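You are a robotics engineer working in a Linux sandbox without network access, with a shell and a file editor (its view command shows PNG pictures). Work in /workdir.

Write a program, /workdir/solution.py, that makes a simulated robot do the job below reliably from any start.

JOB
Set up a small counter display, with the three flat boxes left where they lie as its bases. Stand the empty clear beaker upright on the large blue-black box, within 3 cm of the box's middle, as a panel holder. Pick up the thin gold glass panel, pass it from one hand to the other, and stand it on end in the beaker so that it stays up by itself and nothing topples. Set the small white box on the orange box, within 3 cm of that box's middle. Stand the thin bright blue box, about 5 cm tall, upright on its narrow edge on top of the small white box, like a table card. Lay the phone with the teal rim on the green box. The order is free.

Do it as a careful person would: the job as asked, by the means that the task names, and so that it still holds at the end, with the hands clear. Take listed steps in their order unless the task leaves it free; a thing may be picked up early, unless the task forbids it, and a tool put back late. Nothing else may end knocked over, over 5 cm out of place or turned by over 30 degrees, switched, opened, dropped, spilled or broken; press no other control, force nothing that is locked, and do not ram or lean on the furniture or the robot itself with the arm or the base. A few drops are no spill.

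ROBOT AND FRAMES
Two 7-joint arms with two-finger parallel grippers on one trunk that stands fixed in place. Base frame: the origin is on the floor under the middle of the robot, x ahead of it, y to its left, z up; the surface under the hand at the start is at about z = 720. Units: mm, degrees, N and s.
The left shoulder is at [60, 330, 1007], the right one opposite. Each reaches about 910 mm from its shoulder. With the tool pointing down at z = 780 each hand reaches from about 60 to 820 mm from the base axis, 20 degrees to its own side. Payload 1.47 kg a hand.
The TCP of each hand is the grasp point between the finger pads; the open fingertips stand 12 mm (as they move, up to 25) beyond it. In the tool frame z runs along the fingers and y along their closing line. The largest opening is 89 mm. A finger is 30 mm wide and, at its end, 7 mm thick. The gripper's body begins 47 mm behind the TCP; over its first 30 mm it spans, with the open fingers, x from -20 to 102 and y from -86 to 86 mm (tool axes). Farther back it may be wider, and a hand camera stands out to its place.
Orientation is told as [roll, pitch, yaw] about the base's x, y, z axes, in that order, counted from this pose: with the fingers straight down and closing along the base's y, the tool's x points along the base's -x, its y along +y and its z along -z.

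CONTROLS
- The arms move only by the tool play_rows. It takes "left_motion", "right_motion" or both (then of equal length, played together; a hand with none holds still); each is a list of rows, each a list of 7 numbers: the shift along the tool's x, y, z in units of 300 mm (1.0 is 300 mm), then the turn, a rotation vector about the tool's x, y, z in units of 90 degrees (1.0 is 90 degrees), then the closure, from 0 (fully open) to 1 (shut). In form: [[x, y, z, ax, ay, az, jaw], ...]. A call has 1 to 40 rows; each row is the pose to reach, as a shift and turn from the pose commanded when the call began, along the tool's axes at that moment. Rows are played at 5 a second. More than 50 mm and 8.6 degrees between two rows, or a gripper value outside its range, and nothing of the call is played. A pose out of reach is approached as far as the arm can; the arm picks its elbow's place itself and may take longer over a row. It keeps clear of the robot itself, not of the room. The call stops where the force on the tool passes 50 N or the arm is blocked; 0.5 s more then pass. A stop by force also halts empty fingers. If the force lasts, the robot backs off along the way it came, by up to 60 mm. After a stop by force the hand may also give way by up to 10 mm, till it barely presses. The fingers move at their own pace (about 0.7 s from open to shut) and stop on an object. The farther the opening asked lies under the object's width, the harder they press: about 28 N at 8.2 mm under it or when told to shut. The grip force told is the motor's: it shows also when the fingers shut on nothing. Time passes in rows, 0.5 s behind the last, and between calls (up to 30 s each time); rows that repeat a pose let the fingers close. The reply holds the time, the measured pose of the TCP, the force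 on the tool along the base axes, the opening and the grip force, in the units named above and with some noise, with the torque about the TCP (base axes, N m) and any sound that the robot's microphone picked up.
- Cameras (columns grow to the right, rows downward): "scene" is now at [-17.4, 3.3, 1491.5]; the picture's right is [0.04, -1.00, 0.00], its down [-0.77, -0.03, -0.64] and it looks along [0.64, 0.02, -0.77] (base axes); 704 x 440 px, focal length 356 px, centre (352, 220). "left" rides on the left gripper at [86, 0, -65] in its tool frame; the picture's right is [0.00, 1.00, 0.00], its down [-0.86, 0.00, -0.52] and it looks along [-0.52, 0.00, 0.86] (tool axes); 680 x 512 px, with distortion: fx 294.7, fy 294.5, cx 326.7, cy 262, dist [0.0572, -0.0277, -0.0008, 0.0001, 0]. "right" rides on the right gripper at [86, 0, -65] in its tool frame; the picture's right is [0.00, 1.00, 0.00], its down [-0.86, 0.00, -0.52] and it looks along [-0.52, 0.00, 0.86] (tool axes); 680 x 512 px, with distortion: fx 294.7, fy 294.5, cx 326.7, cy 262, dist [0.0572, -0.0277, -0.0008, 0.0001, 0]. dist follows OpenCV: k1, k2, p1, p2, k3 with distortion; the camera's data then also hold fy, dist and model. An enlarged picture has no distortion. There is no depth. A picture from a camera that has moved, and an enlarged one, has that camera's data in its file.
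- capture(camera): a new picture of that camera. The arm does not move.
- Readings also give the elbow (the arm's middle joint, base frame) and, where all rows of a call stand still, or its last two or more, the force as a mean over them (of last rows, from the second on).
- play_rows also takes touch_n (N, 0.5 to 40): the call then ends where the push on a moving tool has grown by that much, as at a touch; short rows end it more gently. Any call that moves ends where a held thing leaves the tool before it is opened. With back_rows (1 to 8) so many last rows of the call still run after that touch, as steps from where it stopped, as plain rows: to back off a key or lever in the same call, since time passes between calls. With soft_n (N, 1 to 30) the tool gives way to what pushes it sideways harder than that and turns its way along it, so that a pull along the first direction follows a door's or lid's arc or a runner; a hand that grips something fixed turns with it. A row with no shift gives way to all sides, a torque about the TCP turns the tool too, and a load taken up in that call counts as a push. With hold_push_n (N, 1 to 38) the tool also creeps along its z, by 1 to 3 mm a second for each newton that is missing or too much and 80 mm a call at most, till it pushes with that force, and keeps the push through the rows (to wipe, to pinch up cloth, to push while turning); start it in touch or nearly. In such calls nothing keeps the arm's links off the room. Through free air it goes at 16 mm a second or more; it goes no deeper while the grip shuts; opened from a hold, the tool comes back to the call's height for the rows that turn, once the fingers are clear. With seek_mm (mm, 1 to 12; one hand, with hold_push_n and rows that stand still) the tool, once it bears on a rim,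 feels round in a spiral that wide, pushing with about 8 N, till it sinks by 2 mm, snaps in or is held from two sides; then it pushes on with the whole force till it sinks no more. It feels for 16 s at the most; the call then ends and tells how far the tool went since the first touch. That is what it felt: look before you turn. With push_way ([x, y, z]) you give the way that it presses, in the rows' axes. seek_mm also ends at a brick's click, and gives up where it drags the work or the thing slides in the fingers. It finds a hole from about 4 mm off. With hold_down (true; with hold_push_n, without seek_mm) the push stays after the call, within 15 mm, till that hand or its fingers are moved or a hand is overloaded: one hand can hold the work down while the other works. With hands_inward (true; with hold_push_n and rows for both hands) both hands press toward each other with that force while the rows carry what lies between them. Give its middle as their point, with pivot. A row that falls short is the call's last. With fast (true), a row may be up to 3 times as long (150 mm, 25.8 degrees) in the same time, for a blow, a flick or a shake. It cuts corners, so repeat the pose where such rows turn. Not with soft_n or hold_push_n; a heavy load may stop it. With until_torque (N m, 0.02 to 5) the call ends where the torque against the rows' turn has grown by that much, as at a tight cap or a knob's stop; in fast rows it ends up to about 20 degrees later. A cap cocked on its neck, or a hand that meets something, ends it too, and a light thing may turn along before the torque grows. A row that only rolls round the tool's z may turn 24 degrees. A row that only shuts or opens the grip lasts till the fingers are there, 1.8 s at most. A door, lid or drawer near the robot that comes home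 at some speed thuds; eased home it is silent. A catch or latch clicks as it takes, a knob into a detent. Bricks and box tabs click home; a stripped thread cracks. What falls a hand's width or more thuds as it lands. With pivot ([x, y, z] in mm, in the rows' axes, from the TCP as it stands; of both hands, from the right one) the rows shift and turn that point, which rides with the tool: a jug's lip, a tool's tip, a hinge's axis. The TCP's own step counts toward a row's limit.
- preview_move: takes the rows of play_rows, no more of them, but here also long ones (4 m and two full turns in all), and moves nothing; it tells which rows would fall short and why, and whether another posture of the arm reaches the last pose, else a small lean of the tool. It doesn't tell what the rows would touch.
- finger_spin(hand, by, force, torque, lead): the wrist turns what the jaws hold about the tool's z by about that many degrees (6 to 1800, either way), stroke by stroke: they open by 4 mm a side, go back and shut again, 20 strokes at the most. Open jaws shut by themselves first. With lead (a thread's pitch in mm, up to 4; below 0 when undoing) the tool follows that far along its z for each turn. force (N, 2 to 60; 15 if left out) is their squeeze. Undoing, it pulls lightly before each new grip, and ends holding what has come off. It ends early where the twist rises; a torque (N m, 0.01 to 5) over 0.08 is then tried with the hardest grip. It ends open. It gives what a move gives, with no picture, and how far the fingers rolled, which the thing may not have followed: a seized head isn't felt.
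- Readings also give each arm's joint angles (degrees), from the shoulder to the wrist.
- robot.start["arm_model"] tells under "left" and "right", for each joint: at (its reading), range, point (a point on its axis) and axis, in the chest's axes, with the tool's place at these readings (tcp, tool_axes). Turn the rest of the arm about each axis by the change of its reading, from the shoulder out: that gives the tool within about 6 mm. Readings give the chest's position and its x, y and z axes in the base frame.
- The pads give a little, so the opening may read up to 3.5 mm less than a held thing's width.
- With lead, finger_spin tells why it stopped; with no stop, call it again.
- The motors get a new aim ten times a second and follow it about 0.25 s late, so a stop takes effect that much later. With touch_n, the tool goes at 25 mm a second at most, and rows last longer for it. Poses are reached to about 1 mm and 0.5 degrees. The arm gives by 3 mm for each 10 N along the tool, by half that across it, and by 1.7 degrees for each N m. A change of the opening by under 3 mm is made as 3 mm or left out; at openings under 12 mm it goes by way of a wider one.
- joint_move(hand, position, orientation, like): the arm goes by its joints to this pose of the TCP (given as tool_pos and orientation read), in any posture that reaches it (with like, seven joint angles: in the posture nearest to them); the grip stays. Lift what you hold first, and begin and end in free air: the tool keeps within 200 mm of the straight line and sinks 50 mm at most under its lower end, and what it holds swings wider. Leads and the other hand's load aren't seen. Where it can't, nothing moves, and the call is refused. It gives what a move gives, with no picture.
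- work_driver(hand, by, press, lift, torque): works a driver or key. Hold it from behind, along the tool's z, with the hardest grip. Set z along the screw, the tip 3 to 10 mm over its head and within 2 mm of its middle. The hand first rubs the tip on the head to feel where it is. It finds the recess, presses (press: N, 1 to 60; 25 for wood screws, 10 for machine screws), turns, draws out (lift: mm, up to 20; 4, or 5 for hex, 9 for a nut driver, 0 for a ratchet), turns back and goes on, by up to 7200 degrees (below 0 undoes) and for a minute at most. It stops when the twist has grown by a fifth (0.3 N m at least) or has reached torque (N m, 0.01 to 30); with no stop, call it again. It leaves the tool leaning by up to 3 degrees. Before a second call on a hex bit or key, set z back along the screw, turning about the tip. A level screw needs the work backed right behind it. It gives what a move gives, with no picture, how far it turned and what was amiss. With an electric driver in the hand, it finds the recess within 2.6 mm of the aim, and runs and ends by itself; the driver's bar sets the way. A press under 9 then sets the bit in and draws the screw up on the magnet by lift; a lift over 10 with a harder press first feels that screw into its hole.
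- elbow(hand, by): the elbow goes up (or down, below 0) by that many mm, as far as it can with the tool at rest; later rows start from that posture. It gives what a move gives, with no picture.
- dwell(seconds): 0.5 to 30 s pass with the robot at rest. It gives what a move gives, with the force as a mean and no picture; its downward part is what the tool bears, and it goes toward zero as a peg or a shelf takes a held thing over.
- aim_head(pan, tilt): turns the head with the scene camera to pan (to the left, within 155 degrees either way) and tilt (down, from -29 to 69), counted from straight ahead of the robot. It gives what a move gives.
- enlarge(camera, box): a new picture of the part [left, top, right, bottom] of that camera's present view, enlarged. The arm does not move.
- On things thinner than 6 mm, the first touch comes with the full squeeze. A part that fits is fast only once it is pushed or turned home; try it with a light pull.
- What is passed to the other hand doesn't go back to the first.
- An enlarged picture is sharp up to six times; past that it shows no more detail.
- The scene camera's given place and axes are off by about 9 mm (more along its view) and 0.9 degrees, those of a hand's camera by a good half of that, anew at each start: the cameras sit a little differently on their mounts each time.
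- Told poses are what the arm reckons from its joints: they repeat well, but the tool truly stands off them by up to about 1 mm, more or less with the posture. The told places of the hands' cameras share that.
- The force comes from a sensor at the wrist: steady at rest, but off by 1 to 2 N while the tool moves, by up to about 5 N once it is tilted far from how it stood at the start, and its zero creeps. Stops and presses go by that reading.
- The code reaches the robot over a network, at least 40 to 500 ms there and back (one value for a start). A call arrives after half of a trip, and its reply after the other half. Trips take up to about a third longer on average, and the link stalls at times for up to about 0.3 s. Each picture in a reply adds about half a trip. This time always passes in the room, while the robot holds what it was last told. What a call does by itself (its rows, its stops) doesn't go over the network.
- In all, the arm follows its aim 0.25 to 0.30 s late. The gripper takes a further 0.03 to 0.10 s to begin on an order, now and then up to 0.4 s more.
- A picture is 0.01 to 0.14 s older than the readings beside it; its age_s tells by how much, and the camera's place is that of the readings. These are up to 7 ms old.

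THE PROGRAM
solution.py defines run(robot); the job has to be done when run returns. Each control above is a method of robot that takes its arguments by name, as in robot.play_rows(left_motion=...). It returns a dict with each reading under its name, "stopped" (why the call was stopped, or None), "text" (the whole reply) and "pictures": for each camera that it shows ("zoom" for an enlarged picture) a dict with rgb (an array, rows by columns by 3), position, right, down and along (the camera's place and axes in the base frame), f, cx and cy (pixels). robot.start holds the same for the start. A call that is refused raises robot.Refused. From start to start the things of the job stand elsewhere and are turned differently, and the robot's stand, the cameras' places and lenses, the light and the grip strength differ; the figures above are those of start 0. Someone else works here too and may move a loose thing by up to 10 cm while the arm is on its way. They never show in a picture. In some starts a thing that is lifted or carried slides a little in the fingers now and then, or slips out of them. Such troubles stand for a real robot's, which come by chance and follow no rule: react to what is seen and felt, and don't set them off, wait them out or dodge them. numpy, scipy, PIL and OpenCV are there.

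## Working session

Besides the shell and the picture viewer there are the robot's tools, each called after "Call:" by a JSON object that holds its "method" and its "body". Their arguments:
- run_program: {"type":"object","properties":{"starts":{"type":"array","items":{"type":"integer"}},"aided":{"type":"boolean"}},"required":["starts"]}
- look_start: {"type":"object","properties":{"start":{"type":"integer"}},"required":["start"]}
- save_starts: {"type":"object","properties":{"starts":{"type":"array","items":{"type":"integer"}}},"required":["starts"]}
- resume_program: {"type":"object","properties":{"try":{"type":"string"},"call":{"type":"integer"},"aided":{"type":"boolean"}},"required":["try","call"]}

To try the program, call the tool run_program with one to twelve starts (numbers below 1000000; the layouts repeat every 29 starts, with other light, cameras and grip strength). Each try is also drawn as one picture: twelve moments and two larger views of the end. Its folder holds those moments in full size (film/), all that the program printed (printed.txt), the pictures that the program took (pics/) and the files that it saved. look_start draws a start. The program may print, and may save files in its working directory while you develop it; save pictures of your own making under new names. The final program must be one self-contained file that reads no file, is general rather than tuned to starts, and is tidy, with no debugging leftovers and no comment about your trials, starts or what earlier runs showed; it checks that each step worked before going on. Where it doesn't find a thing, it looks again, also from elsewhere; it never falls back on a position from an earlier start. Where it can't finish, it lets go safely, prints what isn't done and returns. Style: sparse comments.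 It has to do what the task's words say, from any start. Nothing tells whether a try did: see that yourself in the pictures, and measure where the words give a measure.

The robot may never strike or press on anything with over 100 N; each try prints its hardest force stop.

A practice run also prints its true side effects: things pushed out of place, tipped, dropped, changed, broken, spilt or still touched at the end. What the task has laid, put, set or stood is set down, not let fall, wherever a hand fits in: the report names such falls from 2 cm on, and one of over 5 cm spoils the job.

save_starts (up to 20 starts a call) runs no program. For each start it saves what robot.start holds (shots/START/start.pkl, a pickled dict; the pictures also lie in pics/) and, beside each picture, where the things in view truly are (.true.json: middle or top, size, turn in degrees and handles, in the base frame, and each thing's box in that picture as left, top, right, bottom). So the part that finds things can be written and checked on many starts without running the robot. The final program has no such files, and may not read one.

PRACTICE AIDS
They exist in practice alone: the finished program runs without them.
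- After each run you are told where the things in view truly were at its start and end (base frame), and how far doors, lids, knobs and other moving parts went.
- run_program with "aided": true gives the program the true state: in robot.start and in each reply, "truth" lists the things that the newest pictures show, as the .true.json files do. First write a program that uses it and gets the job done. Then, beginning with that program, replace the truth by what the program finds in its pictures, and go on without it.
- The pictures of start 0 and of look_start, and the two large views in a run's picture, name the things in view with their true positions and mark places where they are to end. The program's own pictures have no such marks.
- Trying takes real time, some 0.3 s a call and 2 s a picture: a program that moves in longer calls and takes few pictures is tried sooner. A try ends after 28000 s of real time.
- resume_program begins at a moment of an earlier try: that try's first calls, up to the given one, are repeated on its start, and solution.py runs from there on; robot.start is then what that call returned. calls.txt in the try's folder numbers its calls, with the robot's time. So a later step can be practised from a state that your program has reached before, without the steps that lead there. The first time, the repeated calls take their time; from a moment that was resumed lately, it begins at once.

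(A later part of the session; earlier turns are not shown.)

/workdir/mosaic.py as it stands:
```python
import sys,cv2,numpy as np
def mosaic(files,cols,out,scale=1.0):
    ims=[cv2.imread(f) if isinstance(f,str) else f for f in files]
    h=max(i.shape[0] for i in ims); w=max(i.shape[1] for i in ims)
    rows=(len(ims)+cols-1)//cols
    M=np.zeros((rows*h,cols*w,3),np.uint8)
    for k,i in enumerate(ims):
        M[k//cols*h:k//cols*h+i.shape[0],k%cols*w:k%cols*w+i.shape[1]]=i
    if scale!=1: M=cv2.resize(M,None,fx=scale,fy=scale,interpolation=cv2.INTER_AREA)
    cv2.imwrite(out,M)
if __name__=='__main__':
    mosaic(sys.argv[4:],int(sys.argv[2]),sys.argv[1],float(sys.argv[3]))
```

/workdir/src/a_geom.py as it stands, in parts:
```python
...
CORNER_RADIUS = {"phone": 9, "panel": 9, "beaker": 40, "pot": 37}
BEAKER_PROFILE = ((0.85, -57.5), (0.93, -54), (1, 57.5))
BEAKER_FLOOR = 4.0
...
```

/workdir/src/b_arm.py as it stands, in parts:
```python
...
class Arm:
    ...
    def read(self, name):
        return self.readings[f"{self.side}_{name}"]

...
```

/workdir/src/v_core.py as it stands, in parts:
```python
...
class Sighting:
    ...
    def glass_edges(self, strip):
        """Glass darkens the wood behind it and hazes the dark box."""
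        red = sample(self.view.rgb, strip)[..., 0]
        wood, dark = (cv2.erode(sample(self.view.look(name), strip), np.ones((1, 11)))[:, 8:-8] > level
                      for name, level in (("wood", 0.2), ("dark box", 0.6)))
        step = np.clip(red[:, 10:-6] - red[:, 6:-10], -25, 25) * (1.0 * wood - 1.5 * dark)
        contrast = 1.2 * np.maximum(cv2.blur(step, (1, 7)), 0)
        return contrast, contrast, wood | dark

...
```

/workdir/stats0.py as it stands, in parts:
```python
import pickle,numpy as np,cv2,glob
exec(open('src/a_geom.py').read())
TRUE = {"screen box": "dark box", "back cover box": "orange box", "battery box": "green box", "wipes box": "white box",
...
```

View /workdir/v/m.png

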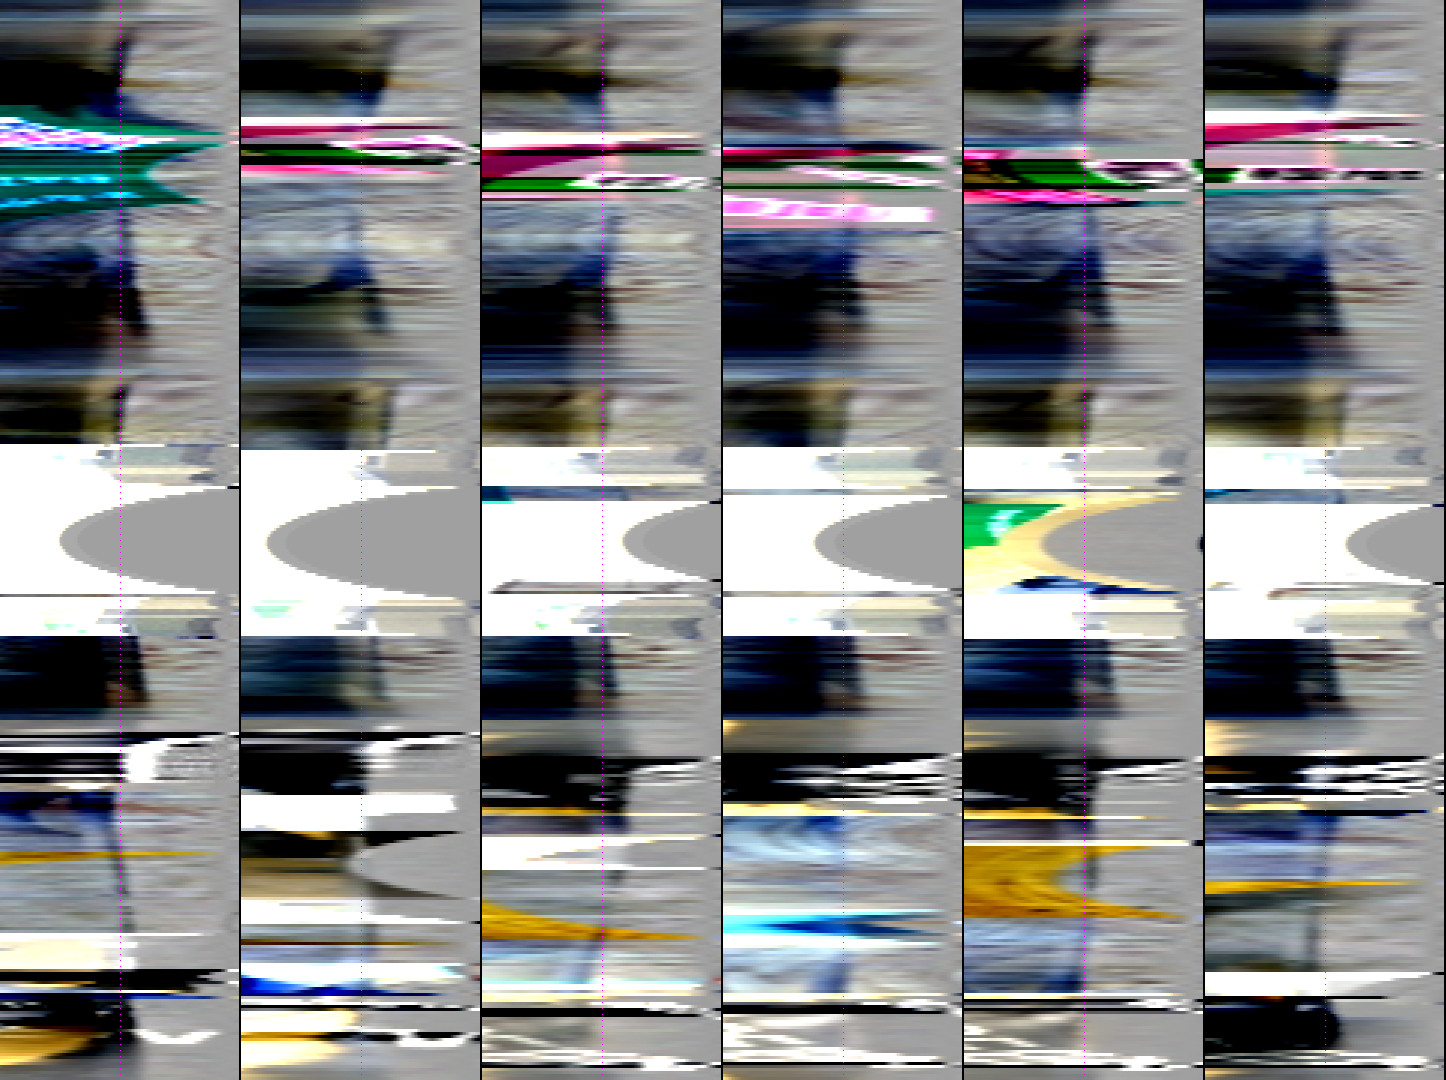

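```bash
cd /workdir; python - <<'E'
s=open('src/a_geom.py').read()
s=s.replace('((0.85, -57.5), (0.93, -54), (1, 57.5))','((0.965, -55), (1, 57.5))')
open('src/a_geom.py','w').write(s)
s=open('src/v_core.py').read()
s=s.replace("return contrast, contrast, wood | dark","return contrast, contrast, (wood | dark) & (self.points[:, 2:] > -54)")
s=s.replace('"""Glass darkens the wood behind it and hazes the dark box."""','"""Glass darkens the wood behind it and hazes the dark box; its foot has no sharp edge."""')
open('src/v_core.py','w').write(s)
E
python t3.py | grep -E "beaker  " | cut -c1-120; for t in hover around left; do echo == $t; python t4.py "$t beaker" beaker; done; echo == lifted;  python t4.py "lifted beaker" beaker; echo == over;  python t4.py "over beaker" beaker;  echo == scene;  python t4.py "over phone" beaker s
```

```text
  beaker     True  3.2s [(0.93, 0.85, 1), (0.28, 0.16, 576), (0.24, 0.18, 784), (0.23, 0.17, 746), (0.16, 0.09, 256)]
  beaker     True  4.7s [(0.89, 0.83, 1), (0.27, 0.2, 948), (0.25, 0.19, 365), (0.23, 0.17, 740), (0.17, 0.1, 571)]
  beaker     True  5.6s [(0.95, 0.87, 3), (0.46, 0.38, 989), (0.36, 0.28, 891), (0.24, 0.12, 564), (0.21, 0.14, 982)]
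  beaker     True  4.3s [(0.95, 0.87, 2), (0.34, 0.28, 816), (0.3, 0.23, 653), (0.25, 0.18, 856), (0.25, 0.19, 382)]
  beaker     True  4.4s [(0.96, 0.88, 1), (0.29, 0.18, 562), (0.23, 0.15, 247), (0.19, 0.13, 368), (0.19, 0.13, 403)]
  beaker     True  3.5s [(0.98, 0.91, 2), (0.28, 0.17, 780), (0.27, 0.2, 966), (0.27, 0.2, 639), (0.25, 0.17, 248)]
  beaker     True  4.0s [(0.95, 0.88, 1), (0.23, 0.16, 925), (0.23, 0.14, 631), (0.2, 0.12, 573), (0.18, 0.11, 233)]
== hover
_start0 | l | 0.94 [-0.3, 0.3, 0.0] 0.0 | 0.94 [-0.3, 0.3, 0.0] 0.0 | 0.94 [-0.3, 0.3, 0.0] 0.0 | [(0.94, 0), (0.32, 116), (0.18, 109), (0.15, 407)]
start17 | r | 0.95 [-1.0, 0.7, 0.0] 0.0 | 0.95 [-0.9, 0.8, 0.0] 0.0 | 0.95 [-1.0, 0.7, 0.0] 0.0 | [(0.97, 1), (0.47, 51), (0.21, 207), (0.14, 64)]
_start3 | l | 0.75 [0.6, 1.9, 0.0] 0.0 | 0.71 [0.6, 2.0, 0.0] 0.0 | 0.74 [0.6, 1.9, 0.0] 0.0 | [(0.7, 2), (0.34, 103), (0.32, 182), (0.11, 306)]
start38 | r | 0.78 [-0.1, 0.1, 0.0] 0.0 | 0.78 [-0.1, 0.1, 0.0] 0.0 | 0.78 [-0.1, 0.1, 0.0] 0.0 | [(0.78, 0), (0.24, 116), (0.16, 409), (0.17, 196)]
_start6 | l | 0.99 [-0.8, 0.0, 0.0] 0.0 | 0.99 [-0.8, 0.0, 0.0] 0.0 | 0.99 [-0.8, 0.0, 0.0] 0.0 | [(0.55, 57), (0.39, 165), (0.34, 11), (0.21, 403)]
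_start7 | r | 0.99 [-0.6, 0.9, 0.0] 0.0 | 0.99 [-0.6, 0.9, 0.0] 0.0 | 0.99 [-0.6, 0.9, 0.0] 0.0 | [(0.99, 1), (0.35, 129), (0.36, 133), (0.3, 491)]
_start8 | r | 0.97 [0.4, 0.7, 0.0] 0.0 | 0.97 [0.4, 0.7, 0.0] 0.0 | 0.97 [0.4, 0.7, 0.0] 0.0 | [(0.97, 1), (0.21, 86), (0.1, 407)]
== around
_start0 | l | 0.75 [-1.5, -6.6, 0.0] 0.0 | 0.60 [-2.3, -3.0, 0.0] 0.0 | 0.75 [-1.4, -6.7, 0.0] 0.0 | [(0.54, 5), (0.28, 74), (0.24, 143)]
start17 | r | 0.77 [-0.5, 0.5, 0.0] 0.0 | 0.71 [-0.4, -3.0, 0.0] 0.0 | 0.77 [-3.6, -1.7, 0.0] 0.0 | [(0.77, 4)]
_start3 | l | 0.83 [-0.5, -4.4, 0.0] 0.0 | 0.83 [-0.5, -4.4, 0.0] 0.0 | 0.83 [-0.5, -4.4, 0.0] 0.0 | [(0.29, 94), (0.17, 127), (0.16, 63), (0.01, 168)]
start38 | r | 0.77 [-3.0, -2.5, 0.0] 0.0 | 0.81 [-2.2, -6.7, 0.0] 0.0 | 0.77 [-3.0, -2.5, 0.0] 0.0 | [(0.77, 4), (0.39, 35), (0.26, 126), (0.0, 176)]
_start6 | l | 0.75 [-0.7, -0.8, 0.0] 0.0 | 0.75 [-0.7, -0.7, 0.0] 0.0 | 0.75 [-0.7, -0.7, 0.0] 0.0 | [(0.37, 65), (0.21, 79), (0.16, 45), (0.11, 165)]
_start7 | r | 0.71 [-0.7, 1.2, 0.0] 0.0 | 0.75 [-3.2, -1.8, 0.0] 0.0 | 0.75 [-3.2, -1.9, 0.0] 0.0 | [(0.3, 86), (0.25, 40)]
_start8 | r | 0.78 [-1.6, -2.2, 0.0] 0.0 | 0.78 [-1.6, -2.2, 0.0] 0.0 | 0.78 [-1.6, -2.2, 0.0] 0.0 | [(0.31, 103), (0.25, 35), (0.12, 130)]
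== left
_start0 | l | 0.83 [0.4, 0.7, 0.0] 0.0 | 0.84 [0.4, 0.7, 0.0] 0.0 | 0.84 [0.3, 0.7, 0.0] 0.0 | [(0.43, 209), (0.29, 142), (0.1, 148), (0.07, 189)]
start17 | r | 0.69 [-0.9, -0.1, 0.0] 0.0 | 0.75 [-0.8, 0.1, 0.0] 0.0 | 0.75 [-0.9, -0.0, 0.0] 0.0 | [(0.14, 26), (0.06, 371), (0.03, 132), (0.0, 189)]
_start3 | l | 0.56 [-0.5, 0.9, 0.0] 0.0 | 0.52 [-0.5, 0.8, 0.0] 0.0 | 0.69 [-0.3, 1.0, 0.0] 0.0 | [(0.29, 55), (0.03, 237)]
start38 | r | 0.64 [-2.5, -0.5, 0.0] 0.0 | 0.64 [-2.5, -0.5, 0.0] 0.0 | 0.64 [-2.5, -0.5, 0.0] 0.0 | [(0.11, 147), (0.11, 146), (0.09, 366), (0.06, 54)]
_start6 | l | 0.66 [0.3, 0.5, 0.0] 0.0 | 0.68 [0.3, 0.4, 0.0] 0.0 | 0.64 [0.3, 0.6, 0.0] 0.0 | [(0.45, 51), (0.43, 46), (0.33, 119), (0.26, 163)]
_start7 | r | 0.83 [-1.3, 0.5, 0.0] 0.0 | 0.83 [-1.3, 0.5, 0.0] 0.0 | 0.83 [-1.3, 0.5, 0.0] 0.0 | [(0.49, 138), (0.26, 43), (0.06, 61)]
_start8 | r | 0.51 [1.0, -0.4, 0.0] 0.0 | 0.51 [1.0, -0.4, 0.0] 0.0 | 0.51 [1.0, -0.3, 0.0] 0.0 | [(0.3, 48), (0.16, 36), (0.14, 154), (0.12, 167)]
== lifted
_start0 | l | 0.54 [-2.8, 0.7, -19.9] 7.0 | 0.39 [-2.8, 0.8, -19.4] 7.2 | 0.49 [-1.1, 0.3, -10.4] 7.0
start17 | r | 0.65 [0.1, -0.0, 0.9] 0.1 | 0.46 [1.5, -0.4, 35.8] 2.8 | 0.69 [-5.5, 1.5, -6.8] 2.7
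_start3 | l | 0.58 [-2.7, 0.7, 17.5] 0.7 | 0.62 [-2.9, 0.8, 8.7] 2.3 | 0.47 [-1.2, 0.3, -10.1] 7.1
start38 | r | 0.69 [0.3, -0.1, 0.7] 1.2 | 0.73 [0.2, -0.1, 0.8] 0.7 | 0.73 [0.2, -0.1, 0.8] 0.6
_start6 | l | 0.75 [-1.0, 0.3, 0.9] 0.7 | 0.75 [-0.7, 0.2, 0.9] 0.7 | 0.75 [-0.8, 0.2, 0.9] 3.6
_start7 | r | 0.48 [-1.0, 0.3, -18.5] 6.7 | 0.44 [-3.3, 0.9, -16.8] 8.3 | 0.43 [-1.1, 0.3, -17.4] 7.0
_start8 | r | 0.67 [-3.4, 0.9, 0.2] 0.8 | 0.66 [-1.1, 0.3, 0.3] 5.5 | 0.63 [-4.4, 1.2, -20.2] 1.6
== over
_start0 | l | 0.29 [1.3, -0.3, -0.4] 5.2 | 0.36 [2.0, -0.5, -10.6] 5.0 | 0.29 [1.2, -0.3, -0.4] 5.2
_start0 | l | 0.25 [-1.4, 10.9, 0.0] 0.0 | 0.52 [13.8, -15.7, 0.0] 0.0 | 0.25 [-0.8, 12.7, 0.0] 0.0 | [(0.4, 197), (0.27, 193), (0.24, 173), (0.23, 311)]
_start0 | l | 0.25 [-1.4, 11.7, 0.0] 0.0 | 0.25 [-1.3, 12.6, 0.0] 0.0 | 0.28 [-2.2, 8.6, 0.0] 0.0 | [(0.37, 197), (0.26, 193), (0.28, 173), (0.1, 211)]
start17 | r | 0.23 [-2.0, 0.5, 0.6] 3.7 | 0.12 [-6.1, 1.6, -0.6] 13.6 | 0.21 [-2.2, 0.6, 0.1] 2.6
_start3 | l | 0.04 [-6.8, 1.8, -0.1] 13.2 | 0.10 [-8.4, 2.3, -1.2] 12.9 | 0.06 [-6.2, 1.7, 2.7] 10.7
_start3 | l | 0.33 [5.9, 1.6, 0.0] 0.0 | 0.30 [2.9, 1.2, 0.0] 0.0 | 0.38 [1.3, 1.3, 0.0] 0.0 | [(0.39, 373), (0.3, 511), (0.19, 360), (0.16, 352)]
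_start3 | l | 0.30 [2.9, 1.4, 0.0] 0.0 | 0.30 [5.5, 1.7, 0.0] 0.0 | 0.26 [3.5, 1.6, 0.0] 0.0 | [(0.46, 270), (0.3, 515), (0.21, 347), (0.21, 278)]
start38 | r | 0.12 [5.0, -1.3, 26.8] 18.8 | 0.17 [-7.5, 2.0, -10.6] 18.1 | 0.14 [-3.4, 0.9, 3.9] 17.6
start38 | l | 0.34 [5.5, -0.7, 0.0] 0.0 | 0.35 [5.5, -0.7, 0.0] 0.0 | 0.38 [5.8, -0.3, 0.0] 0.0 | [(0.45, 324), (0.36, 320), (0.31, 280), (0.3, 307)]
start38 | l | 0.37 [5.7, -0.8, 0.0] 0.0 | 0.37 [5.7, -0.5, 0.0] 0.0 | 0.37 [5.8, -0.5, 0.0] 0.0 | [(0.43, 323), (0.4, 319), (0.33, 280), (0.29, 308)]
_start6 | l | 0.36 [-0.8, 0.2, -5.7] 2.8 | 0.47 [-1.0, 0.3, -11.6] 3.5 | 0.43 [-0.9, 0.2, -11.9] 3.5
_start6 | l | 0.39 [-0.4, -12.0, 0.0] 0.0 | 0.39 [-0.7, -11.9, 0.0] 0.0 | 0.42 [-0.6, -11.7, 0.0] 0.0 | [(0.3, 223), (0.17, 410), (0.2, 301), (0.16, 327)]
_start6 | l | 0.43 [-0.8, -12.5, 0.0] 0.0 | 0.26 [-3.9, -5.4, 0.0] 0.0 | 0.43 [-0.8, -12.4, 0.0] 0.0 | [(0.28, 223), (0.17, 396), (0.14, 333), (0.0, 100)]
_start7 | r | 0.21 [1.3, -0.3, 2.9] 3.9 | 0.24 [1.3, -0.4, 5.2] 4.3 | 0.19 [1.4, -0.4, 6.2] 4.6
_start8 | r | 0.29 [1.8, -0.5, 1.0] 3.2 | 0.33 [1.8, -0.5, 0.9] 1.7 | 0.29 [-8.0, 2.1, -3.3] 13.7
_start8 | l | 0.39 [6.0, 3.0, 0.0] 0.0 | 0.38 [6.1, 3.2, 0.0] 0.0 | 0.41 [5.9, 2.7, 0.0] 0.0 | [(0.33, 538), (0.26, 256), (0.27, 326), (0.28, 581)]
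_start8 | l | 0.43 [6.5, 3.8, 0.0] 0.0 | 0.37 [6.7, 4.0, 0.0] 0.0 | 0.43 [5.1, 0.5, 0.0] 0.0 | [(0.35, 579), (0.26, 245), (0.28, 326), (0.29, 337)]
== scene
_start3 | s | 0.66 [-1.3, 1.9, 0.0] 0.0 | 0.66 [-1.4, 1.8, 0.0] 0.0 | 0.66 [-1.4, 1.8, 0.0] 0.0 | [(0.83, 547), (0.68, 325), (0.4, 348), (0.33, 797)]
start38 | s | 0.87 [-2.2, -0.9, 0.0] 0.0 | 0.87 [-2.1, -0.9, 0.0] 0.0 | 1.00 [-2.6, -0.5, 0.0] 0.0 | [(0.53, 354), (0.43, 37), (0.32, 766), (0.29, 428)]
_start6 | s | 0.42 [-5.2, -2.1, 0.0] 0.0 | 0.43 [-6.9, -1.8, 0.0] 0.0 | 0.39 [-6.4, -2.2, 0.0] 0.0 | [(0.58, 71), (0.38, 516), (0.25, 256), (0.27, 606)]
_start8 | s | 0.84 [4.5, -0.3, 0.0] 0.0 | 0.84 [4.5, -0.2, 0.0] 0.0 | 0.84 [4.6, -0.1, 0.0] 0.0 | [(0.9, 501), (0.63, 39), (0.47, 540), (0.31, 662)]
_start8 | s | 0.94 [1.7, 0.1, 0.0] 0.0 | 0.94 [1.8, 0.3, 0.0] 0.0 | 0.95 [1.7, 0.3, 0.0] 0.0 | [(0.8, 338), (0.34, 490), (0.29, 305), (0.26, 775)]
```

```bash
cd /workdir; for p in "over beaker:dark box" "over phone:green box" "over white box:orange box" "over blue box:white box" "left white box:white box" "left blue box:blue box" "left phone:phone"; do echo "== $p"; python t4.py "${p%:*}" "${p#*:}" | cut -c1-175; done
```

```text
== over beaker:dark box
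_start0 | l | 0.96 [1.1, 0.1, 0.0] 0.3 | 0.96 [1.0, 0.1, 0.0] 0.3 | 0.96 [1.1, 0.1, 0.0] 0.3 | [(0.96, 1), (0.76, 367), (0.55, 228), (0.5, 205)]
_start0 | l | 1.00 [0.7, -0.4, 0.0] 0.3 | 1.00 [0.7, -0.4, 0.0] 0.3 | 1.00 [0.7, -0.4, 0.0] 0.3 | [(1.0, 1), (0.22, 224), (0.09, 221), (0.09, 223)]
_start0 | l | 1.00 [0.5, -0.2, 0.0] 0.3 | 1.00 [0.5, -0.2, 0.0] 0.3 | 1.00 [0.5, -0.2, 0.0] 0.3 | [(1.0, 1), (0.1, 224), (0.09, 223), (0.08, 225)]
start17 | r | 0.57 [-2.6, -2.7, 0.0] 0.8 | 0.57 [-2.6, -2.7, 0.0] 0.8 | 0.57 [-2.7, -2.7, 0.0] 0.8 | [(0.62, 194), (0.46, 66), (0.35, 20), (0.35, 217)]
_start3 | l | 0.90 [0.6, -0.5, 0.0] 0.4 | 0.90 [0.6, -0.5, 0.0] 0.5 | 0.90 [0.6, -0.5, 0.0] 0.5 | [(0.9, 1), (0.48, 177), (0.34, 229), (0.29, 205)]
_start3 | l | 0.92 [-1.4, 1.0, 0.0] 0.8 | 0.92 [-1.4, 1.0, 0.0] 0.8 | 0.92 [-1.4, 1.0, 0.0] 0.8 | [(0.92, 2), (0.46, 123), (0.4, 600), (0.38, 672)]
_start3 | l | 0.91 [-1.5, 1.0, 0.0] 0.7 | 0.91 [-1.5, 1.0, 0.0] 0.7 | 0.91 [-1.5, 1.0, 0.0] 0.7 | [(0.91, 2), (0.47, 126), (0.37, 674), (0.38, 599)]
start38 | r | 0.96 [-0.1, -1.9, 0.0] 0.1 | 0.96 [-0.1, -1.9, 0.0] 0.1 | 0.96 [-0.1, -1.9, 0.0] 0.1 | [(0.96, 2), (0.7, 416), (0.48, 237), (0.41, 455)]
start38 | l | 0.98 [-0.4, -0.5, 0.0] 0.1 | 0.98 [-0.4, -0.5, 0.0] 0.1 | 0.98 [-0.4, -0.5, 0.0] 0.1 | [(0.98, 1), (0.54, 540), (0.14, 445), (0.14, 487)]
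start38 | l | 0.98 [-0.4, -0.5, 0.0] 0.1 | 0.98 [-0.4, -0.5, 0.0] 0.1 | 0.98 [-0.4, -0.5, 0.0] 0.1 | [(0.98, 1), (0.55, 540), (0.16, 299), (0.15, 440)]
_start6 | l | 0.97 [0.2, -0.5, 0.0] 0.3 | 0.97 [0.2, -0.5, 0.0] 0.3 | 0.97 [0.2, -0.5, 0.0] 0.3 | [(0.97, 1), (0.6, 542), (0.55, 541), (0.46, 63)]
_start6 | l | 1.00 [-0.9, -0.2, 0.0] 0.9 | 1.00 [-0.9, -0.3, 0.0] 0.9 | 1.00 [-0.9, -0.2, 0.0] 0.9 | [(1.0, 1), (0.39, 595), (0.26, 675), (0.22, 751)]
_start6 | l | 1.00 [-0.8, -0.5, 0.0] 0.9 | 1.00 [-0.8, -0.5, 0.0] 0.9 | 1.00 [-0.8, -0.4, 0.0] 0.9 | [(1.0, 1), (0.71, 957), (0.4, 677), (0.35, 593)]
_start7 | r | 0.98 [-1.1, -1.0, 0.0] 0.7 | 0.98 [-1.1, -1.0, 0.0] 0.7 | 0.98 [-1.1, -1.0, 0.0] 0.7 | [(0.98, 1), (0.52, 256), (0.41, 63), (0.42, 231)]
_start8 | r | 0.82 [1.0, 0.7, 0.0] 0.2 | 0.82 [1.0, 0.7, 0.0] 0.2 | 0.83 [1.0, 0.7, 0.0] 0.2 | [(0.82, 1), (0.43, 390), (0.43, 387), (0.34, 381)]
_start8 | l | 1.00 [0.1, -0.7, 0.0] 0.3 | 1.00 [0.1, -0.7, 0.0] 0.3 | 1.00 [0.1, -0.7, 0.0] 0.3 | [(1.0, 1), (0.69, 589), (0.64, 613), (0.49, 710)]
_start8 | l | 1.00 [0.2, -0.9, 0.0] 0.2 | 1.00 [0.2, -0.9, 0.0] 0.2 | 1.00 [0.2, -0.9, 0.0] 0.2 | [(1.0, 1), (0.63, 590), (0.6, 707), (0.41, 535)]
== over phone:green box
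_start3 | l | 0.27 [0.6, 0.5, 0.0] 0.5 | 0.27 [0.6, 0.4, 0.0] 0.3 | 0.27 [0.6, 0.3, 0.0] 0.3 | [(0.61, 187), (0.03, 135), (0.0, 92), (0.0, 197)]
start38 | r | 0.12 [-1.8, -1.6, 0.0] 0.7 | 0.04 [4.8, 6.1, 0.0] 10.4 | 0.12 [-1.8, -1.0, 0.0] 0.2 | [(0.01, 139), (0.0, 106), (0.0, 266)]
_start6 | l | 0.00 [0.0, 0.0, 0.0] 0.0 | 0.00 [-5.3, 2.4, 0.0] 1.8 | 0.00 [1.6, -1.6, 0.0] 6.0 | [(0.02, 166), (0.0, 130), (0.0, 214), (0.0, 181)]
_start8 | l | 0.81 [-0.4, -0.6, 0.0] 0.1 | 0.81 [-0.4, -0.6, 0.0] 0.1 | 0.81 [-0.4, -0.6, 0.0] 0.1 | [(0.79, 26), (0.26, 18), (0.26, 474), (0.23, 597)]
_start8 | r | 0.00 [0.0, 0.0, 0.0] 0.0 | 0.00 [-2.0, 1.0, 0.0] 2.1 | 0.01 [1.8, -1.0, 0.0] 0.7 | [(0.64, 168), (0.33, 189), (0.24, 179), (0.19, 184)]
== over white box:orange box
_start0 | l | 0.98 [0.4, 0.7, 0.0] 0.5 | 0.98 [0.4, 0.7, 0.0] 0.5 | 0.98 [0.4, 0.7, 0.0] 0.5 | [(0.98, 1), (0.74, 275), (0.7, 59), (0.23, 60)]
_start3 | l | 1.00 [0.3, -0.4, 0.0] 0.4 | 1.00 [0.3, -0.4, 0.0] 0.4 | 1.00 [0.3, -0.4, 0.0] 0.4 | [(1.0, 0), (0.69, 60), (0.59, 29), (0.21, 475)]
start38 | l | 0.88 [0.5, 0.5, 0.0] 0.6 | 0.88 [0.5, 0.5, 0.0] 0.6 | 0.88 [0.5, 0.5, 0.0] 0.6 | [(0.88, 1), (0.05, 186), (0.04, 144), (0.01, 151)]
_start6 | l | 0.90 [-0.4, -0.8, 0.0] 0.0 | 0.90 [-0.4, -0.7, 0.0] 0.1 | 0.90 [-0.4, -0.7, 0.0] 0.0 | [(0.9, 1), (0.41, 60), (0.38, 59), (0.11, 129)]
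_start8 | l | 0.92 [0.8, 0.1, 0.0] 0.7 | 0.92 [0.8, 0.1, 0.0] 0.7 | 0.92 [0.8, 0.1, 0.0] 0.7 | [(0.92, 1), (0.7, 60), (0.57, 30), (0.49, 53)]
== over blue box:white box
_start0 | l | 0.76 [-12.4, -5.1, 0.0] 0.3 | 0.76 [-12.4, -5.0, 0.0] 0.4 | 0.76 [-12.4, -5.1, 0.0] 0.3 | [(0.61, 710), (0.56, 355), (0.46, 960), (0.46, 154)]
_start3 | l | 0.79 [-5.4, -7.8, 0.0] 0.1 | 0.79 [-5.4, -7.8, 0.0] 0.2 | 0.79 [-5.4, -7.8, 0.0] 0.2 | [(0.69, 67), (0.55, 297), (0.41, 295), (0.31, 67)]
start38 | l | 0.61 [-7.6, -7.5, 0.0] 0.0 | 0.61 [-7.6, -7.5, 0.0] 0.0 | 0.61 [-7.6, -7.5, 0.0] 0.0 | [(0.65, 68), (0.6, 453), (0.5, 23), (0.47, 448)]
_start6 | l | 0.95 [-0.0, 0.4, 0.0] 0.4 | 0.95 [-0.0, 0.3, 0.0] 0.3 | 0.95 [-0.0, 0.4, 0.0] 0.4 | [(0.95, 0), (0.59, 2), (0.43, 205), (0.41, 202)]
_start8 | l | 0.66 [-9.9, 9.6, 0.0] 0.0 | 0.66 [-9.9, 9.6, 0.0] 0.1 | 0.99 [0.7, 0.0, 0.0] 0.1 | [(0.85, 474), (0.81, 472), (0.61, 151), (0.59, 1)]
== left white box:white box
_start0 | l | 0.60 [0.6, 0.3, 0.0] 0.3 | 0.60 [0.6, 0.3, 0.0] 0.3 | 0.60 [0.6, 0.3, 0.0] 0.3 | [(0.58, 15), (0.48, 13), (0.47, 261), (0.39, 37)]
_start3 | l | 1.00 [0.4, -0.5, 0.0] 0.3 | 1.00 [0.4, -0.5, 0.0] 0.3 | 1.00 [0.4, -0.5, 0.0] 0.3 | [(0.99, 1), (0.52, 2), (0.6, 514), (0.59, 311)]
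start38 | l | 1.00 [-0.6, 0.5, 0.0] 0.2 | 1.00 [-0.6, 0.5, 0.0] 0.2 | 1.00 [-0.6, 0.5, 0.0] 0.2 | [(1.0, 1), (0.73, 3), (0.66, 30), (0.57, 33)]
_start6 | l | 0.77 [0.1, -1.6, 0.0] 0.1 | 0.77 [0.1, -1.6, 0.0] 0.1 | 0.77 [0.1, -1.6, 0.0] 0.0 | [(0.77, 2), (0.64, 194), (0.57, 251), (0.47, 1)]
_start8 | l | 0.98 [0.8, -0.2, 0.0] 0.2 | 0.99 [0.8, -0.2, 0.0] 0.1 | 0.98 [0.8, -0.2, 0.0] 0.1 | [(0.99, 1), (0.8, 469), (0.72, 467), (0.62, 151)]
== left blue box:blue box
_start0 | l | 1.00 [0.2, 0.8, 0.0] 0.1 | 1.00 [0.1, 0.8, 0.0] 0.1 | 1.00 [0.2, 0.8, 0.0] 0.1 | [(0.51, 49), (0.3, 49), (0.16, 308), (0.12, 98)]
_start3 | l | 1.00 [0.3, 1.3, 0.0] 0.2 | 1.00 [0.3, 1.3, 0.0] 0.3 | 1.00 [0.3, 1.3, 0.0] 0.2 | [(1.0, 1), (0.39, 509), (0.13, 82), (0.06, 294)]
start38 | l | 1.00 [0.9, 0.4, 0.0] 0.0 | 1.00 [0.9, 0.4, 0.0] 0.0 | 1.00 [0.9, 0.4, 0.0] 0.0 | [(1.0, 1), (0.39, 247), (0.23, 69), (0.24, 253)]
_start6 | l | 1.00 [1.0, -0.4, 0.0] 0.5 | 1.00 [1.0, -0.4, 0.0] 0.5 | 1.00 [1.0, -0.4, 0.0] 0.5 | [(0.79, 8), (0.28, 63), (0.19, 73), (0.05, 532)]
_start8 | l | 1.00 [0.5, 0.4, 0.0] 0.1 | 1.00 [0.5, 0.3, 0.0] 0.1 | 1.00 [0.5, 0.4, 0.0] 0.1 | [(1.0, 1), (0.12, 100), (0.1, 436), (0.05, 496)]
== left phone:phone
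_start3 | l | 0.88 [-0.3, 0.5, 0.0] 0.3 | 0.89 [-0.3, 0.5, 0.0] 0.3 | 0.89 [-0.3, 0.5, 0.0] 0.3 | [(0.88, 1), (0.39, 53), (0.19, 167), (0.14, 232)]
start38 | r | 0.89 [-1.1, 0.0, 0.0] 0.1 | 0.87 [-1.1, -0.0, 0.0] 0.1 | 0.89 [-1.1, -0.0, 0.0] 0.1 | [(0.88, 1), (0.18, 192), (0.17, 117), (0.14, 146)]
_start6 | l | 0.92 [0.7, -0.3, 0.0] 0.1 | 0.92 [0.7, -0.3, 0.0] 0.1 | 0.93 [0.7, -0.3, 0.0] 0.1 | [(0.92, 1), (0.32, 51), (0.11, 304), (0.09, 100)]
_start8 | l | 0.92 [-1.0, -0.4, 0.0] 0.4 | 0.92 [-1.0, -0.4, 0.0] 0.4 | 0.92 [-1.0, -0.4, 0.0] 0.4 | [(0.92, 1), (0.38, 648), (0.18, 436), (0.2, 602)]
_start8 | r | 0.92 [0.3, 0.9, 0.0] 0.2 | 0.92 [0.3, 0.9, 0.0] 0.2 | 0.92 [0.3, 0.9, 0.0] 0.2 | [(0.92, 1), (0.17, 520), (0.14, 228), (0.14, 284)]
```

```bash
cd /workdir; for p in "lifted phone:phone" "over phone:phone" "lifted white box:white box" "lifted blue box:blue box" "lifted panel:panel" "offer:panel" "taken:panel" "inserting:panel"; do echo "== $p"; python t4.py "${p%:*}" "${p#*:}" | cut -c1-175; done
```

```text
== lifted phone:phone
start17 | l | 0.92 [0.0, -0.1, -1.1] 0.3 | 0.92 [0.0, -0.1, -1.1] 0.3 | 0.92 [0.0, -0.1, -1.1] 0.3
_start3 | l | 1.00 [-0.0, -1.1, 0.5] 0.6 | 1.00 [-0.0, -1.1, 0.5] 0.6 | 1.00 [0.0, -1.1, 0.5] 0.6
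_start3 | l | 1.00 [-0.0, -1.8, -0.1] 0.1 | 1.00 [0.0, -1.8, -0.1] 0.1 | 1.00 [-0.0, -1.8, -0.1] 0.1
start38 | r | 1.00 [-0.0, 0.5, -0.2] 0.3 | 1.00 [-0.0, 0.5, -0.2] 0.3 | 1.00 [-0.0, 0.5, -0.2] 0.3
_start6 | l | 1.00 [-0.0, 0.0, -0.9] 0.1 | 1.00 [-0.0, 0.0, -0.9] 0.1 | 1.00 [-0.0, 0.0, -0.9] 0.1
_start7 | l | 0.95 [-0.0, 0.4, 0.3] 0.1 | 0.95 [-0.0, 0.4, 0.3] 0.1 | 0.95 [0.0, 0.4, 0.2] 0.1
_start8 | l | 0.38 [0.0, -5.0, -5.2] 2.9 | 0.37 [-0.0, -7.3, -8.8] 5.1 | 0.38 [-0.0, -6.3, -6.5] 3.7
_start8 | r | 0.85 [0.0, -0.1, -0.9] 0.1 | 0.85 [-0.0, -0.1, -0.9] 0.1 | 0.85 [0.0, -0.1, -0.9] 0.1
== over phone:phone
_start3 | l | 0.88 [-0.0, -0.7, -1.1] 2.2 | 0.92 [0.0, -0.7, -1.2] 2.2 | 0.88 [0.0, -0.7, -1.1] 2.2
start38 | r | 0.74 [0.0, 1.1, 1.8] 1.2 | 0.74 [-0.0, 1.1, 1.7] 1.2 | 0.74 [0.0, 1.1, 1.8] 1.2
_start6 | l | 1.00 [-0.0, 0.1, -0.5] 0.0 | 1.00 [-0.0, 0.1, -0.5] 0.0 | 1.00 [0.0, 0.1, -0.6] 0.0
_start8 | l | 0.45 [0.0, -6.4, -6.9] 4.2 | 0.39 [0.0, -6.9, -8.1] 4.9 | 0.39 [0.0, -6.9, -8.2] 4.9
_start8 | r | 0.82 [-0.0, -0.8, 0.0] 0.4 | 0.82 [-0.0, -0.8, 0.0] 0.4 | 0.82 [-0.0, -0.8, 0.1] 0.4
== lifted white box:white box
_start0 | l | 1.00 [0.0, -2.7, -1.8] 2.3 | 1.00 [0.0, -2.7, -1.8] 2.3 | 1.00 [0.0, -2.7, -1.8] 2.3
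_start3 | l | 0.94 [1.5, 0.0, -0.1] 0.5 | 0.92 [1.1, -0.0, 0.2] 0.2 | 0.94 [1.4, 0.0, -0.1] 0.4
start38 | l | 0.98 [0.0, 0.2, 0.5] 0.3 | 0.94 [-0.0, 0.4, 0.4] 0.6 | 0.98 [0.0, 0.3, 0.5] 0.3
_start6 | l | 1.00 [0.4, 0.0, -2.3] 0.8 | 1.00 [0.6, -0.0, -2.2] 2.3 | 1.00 [0.1, -0.0, -1.9] 2.4
_start8 | l | 1.00 [1.8, 0.0, -1.1] 1.3 | 1.00 [2.2, 0.0, -1.5] 2.0 | 1.00 [1.8, -0.0, -1.1] 1.3
== lifted blue box:blue box
_start0 | l | 0.95 [-0.0, -2.4, -3.1] 7.4 | 0.95 [-0.0, -2.4, -2.9] 6.7 | 0.91 [-0.0, -2.2, -2.6] 5.8
_start3 | l | 0.92 [-0.0, -0.4, -0.7] 3.2 | 0.94 [-0.0, -0.4, -0.7] 3.2 | 0.92 [-0.0, -0.4, -0.7] 3.2
start38 | l | 0.88 [0.0, -0.2, 0.0] 2.9 | 0.90 [0.0, -0.2, -0.1] 3.1 | 0.85 [0.0, -0.3, 0.2] 2.1
_start6 | l | 0.91 [0.0, 0.8, -1.6] 2.2 | 0.89 [-0.0, 0.9, -1.3] 1.2 | 0.90 [-0.0, 0.9, -1.4] 1.5
_start8 | l | 0.99 [0.0, -2.9, -5.0] 10.5 | 0.94 [-0.0, -2.8, -5.3] 11.9 | 0.96 [0.0, -2.9, -5.1] 11.0
== lifted panel:panel
_start0 | r | 0.96 [0.0, 3.6, -0.3] 0.3 | 0.96 [0.0, 3.6, -0.3] 0.3 | 0.96 [0.0, 3.6, -0.3] 0.3
_start3 | r | 0.66 [0.0, 2.6, -1.4] 1.0 | 0.69 [0.0, -3.2, -0.7] 3.4 | 0.73 [0.0, 10.8, -0.2] 10.5
start38 | r | 0.85 [0.1, 7.9, -1.7] 0.1 | 0.85 [0.1, 8.1, -1.8] 0.1 | 0.70 [0.2, 53.9, -4.1] 0.9
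_start6 | r | 0.95 [0.0, 2.6, -0.0] 0.1 | 0.48 [-0.1, -58.6, 1.1] 7.8 | 0.98 [-0.0, 3.9, 0.1] 0.1
_start8 | r | 0.25 [0.8, 123.3, -14.4] 10.2 | 0.63 [0.4, 104.4, -7.0] 3.3 | 0.75 [0.2, 103.6, -3.6] 0.8
== offer:panel
_start0 | r | 0.98 [0.0, 4.8, -1.2] 0.3 | 0.72 [0.0, 23.8, -0.8] 2.3 | 0.98 [-0.0, 4.8, -1.2] 0.3
_start3 | r | 0.73 [-0.0, 6.3, -5.8] 0.0 | 0.74 [-0.0, 6.5, -5.7] 0.2 | 0.72 [0.0, 6.4, -5.7] 0.1
start38 | r | 0.87 [0.1, 10.8, -2.2] 0.1 | 0.68 [0.2, 45.6, -3.2] 1.2 | 0.69 [0.2, 46.3, -3.3] 1.2
_start6 | r | 0.83 [-0.0, 8.9, 0.1] 0.4 | 0.00 [0.1, -75.8, -1.1] 6.5 | 0.80 [-0.0, 11.0, 0.3] 0.3
_start8 | r | 0.82 [0.2, 63.6, -3.2] 1.2 | 0.82 [0.0, 16.9, -0.8] 0.0 | 0.84 [0.0, 16.5, -0.8] 0.0
== taken:panel
_start0 | l | 0.82 [-0.0, -0.2, -2.3] 0.4 | 0.82 [-0.0, -0.2, -2.3] 0.3 | 0.82 [-0.0, -0.2, -2.3] 0.3
_start3 | l | 0.91 [0.0, 1.3, -2.7] 0.0 | 0.90 [0.0, 1.3, -2.7] 0.0 | 0.90 [0.0, 1.3, -2.7] 0.0
start38 | l | 0.85 [0.0, -0.1, -1.4] 0.3 | 0.84 [0.0, -0.1, -1.4] 0.3 | 0.85 [0.0, -0.0, -1.4] 0.2
_start6 | l | 0.51 [-0.0, 0.5, 0.0] 0.9 | 0.51 [-0.0, 0.8, 0.3] 1.0 | 0.51 [-0.0, 0.8, 0.2] 1.0
_start8 | l | 0.62 [0.0, -0.1, -1.2] 0.5 | 0.63 [0.0, 0.1, -1.0] 0.6 | 0.61 [-0.0, 1.1, -0.0] 1.0
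== inserting:panel
_start0 | l | 1.00 [-0.0, -0.3, -0.9] 0.3 | 1.00 [-0.0, -0.3, -0.9] 0.3 | 1.00 [-0.0, -0.3, -0.9] 0.3
_start0 | l | 0.99 [-0.0, 0.5, -0.3] 0.3 | 0.99 [-0.0, 0.4, -0.3] 0.3 | 0.99 [-0.0, 0.5, -0.3] 0.3
_start0 | l | 0.74 [-0.0, 4.2, 3.1] 2.0 | 0.74 [-0.0, 4.3, 3.1] 2.0 | 0.72 [-0.0, 4.2, 3.0] 2.0
_start0 | l | 0.81 [-0.0, 4.2, 2.8] 2.0 | 0.78 [-0.0, 4.5, 3.1] 2.1 | 0.82 [-0.0, 4.2, 2.9] 2.0
_start3 | l | 0.93 [0.0, -0.4, -3.8] 3.3 | 0.96 [0.0, -0.6, -4.0] 3.2 | 0.94 [0.0, -0.5, -4.0] 3.3
start38 | l | 0.79 [-0.0, -0.6, -0.7] 0.9 | 0.79 [-0.0, -0.6, -0.7] 0.9 | 0.79 [-0.0, -0.6, -0.7] 0.9
start38 | l | 0.78 [0.0, 2.0, 1.6] 0.3 | 0.78 [0.0, 2.0, 1.6] 0.3 | 0.78 [0.0, 2.1, 1.6] 0.3
start38 | l | 0.79 [0.0, 2.0, 2.0] 0.4 | 0.79 [0.0, 2.1, 2.0] 0.4 | 0.79 [0.0, 2.0, 2.0] 0.4
_start6 | l | 0.50 [0.1, 16.1, 15.6] 6.0 | 0.55 [0.1, 17.0, 16.4] 6.5 | 0.52 [0.1, 19.9, 19.1] 7.6
_start6 | l | 0.58 [0.1, 22.4, 16.3] 12.1 | 0.56 [0.1, 22.9, 16.7] 12.4 | 0.57 [0.1, 22.4, 16.3] 12.2
_start6 | l | 0.60 [0.1, 22.7, 16.0] 12.3 | 0.45 [0.1, 1.2, 7.2] 5.3 | 0.61 [0.1, 22.7, 16.1] 12.3
_start8 | l | 0.76 [0.0, -2.7, -2.9] 0.6 | 0.77 [0.0, -2.6, -2.8] 0.6 | 0.76 [0.0, -2.6, -2.8] 0.6
_start8 | l | 0.80 [-0.0, 1.3, 1.3] 1.2 | 0.82 [0.0, -1.4, -1.3] 0.1 | 0.81 [0.0, -1.6, -1.4] 0.0
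_start8 | l | 0.78 [0.0, -1.2, -1.7] 0.0 | 0.78 [0.0, -1.1, -1.5] 0.1 | 0.79 [0.0, -1.0, -1.5] 0.1
```

```bash
cd /workdir; python t4.py "offered" "panel" | cut -c1-170; cp v/m.png v/a.png; python t4.py "taken" panel >/dev/null; cp v/m.png v/b.png; python - <<'E'
import cv2,numpy as np
cv2.imwrite('v/m.png',np.vstack([cv2.imread('v/a.png'),cv2.imread('v/b.png')]))
E
```

```text
_start0 | l | 0.89 [0.0, 0.3, -1.7] 1.2 | 0.95 [0.0, 0.4, -1.7] 1.3 | 0.89 [-0.0, 0.3, -1.7] 1.2
_start3 | l | 0.82 [-0.0, 3.7, -2.7] 1.3 | 0.85 [-0.0, 3.1, -2.4] 0.6 | 0.76 [-0.0, 5.1, -3.4] 2.6
start38 | l | 0.67 [-0.3, 18.5, 4.8] 5.6 | 0.67 [-0.3, 18.5, 4.8] 5.6 | 0.68 [-0.3, 18.5, 4.8] 5.6
_start6 | l | 0.63 [-0.2, 14.9, 4.3] 4.7 | 0.71 [-0.3, 16.7, 5.0] 5.3 | 0.70 [-0.3, 16.4, 4.9] 5.2
_start8 | l | 0.73 [0.2, 4.1, -3.4] 4.1 | 0.73 [0.2, 4.1, -3.4] 4.1 | 0.72 [0.2, 4.0, -3.4] 4.1
```

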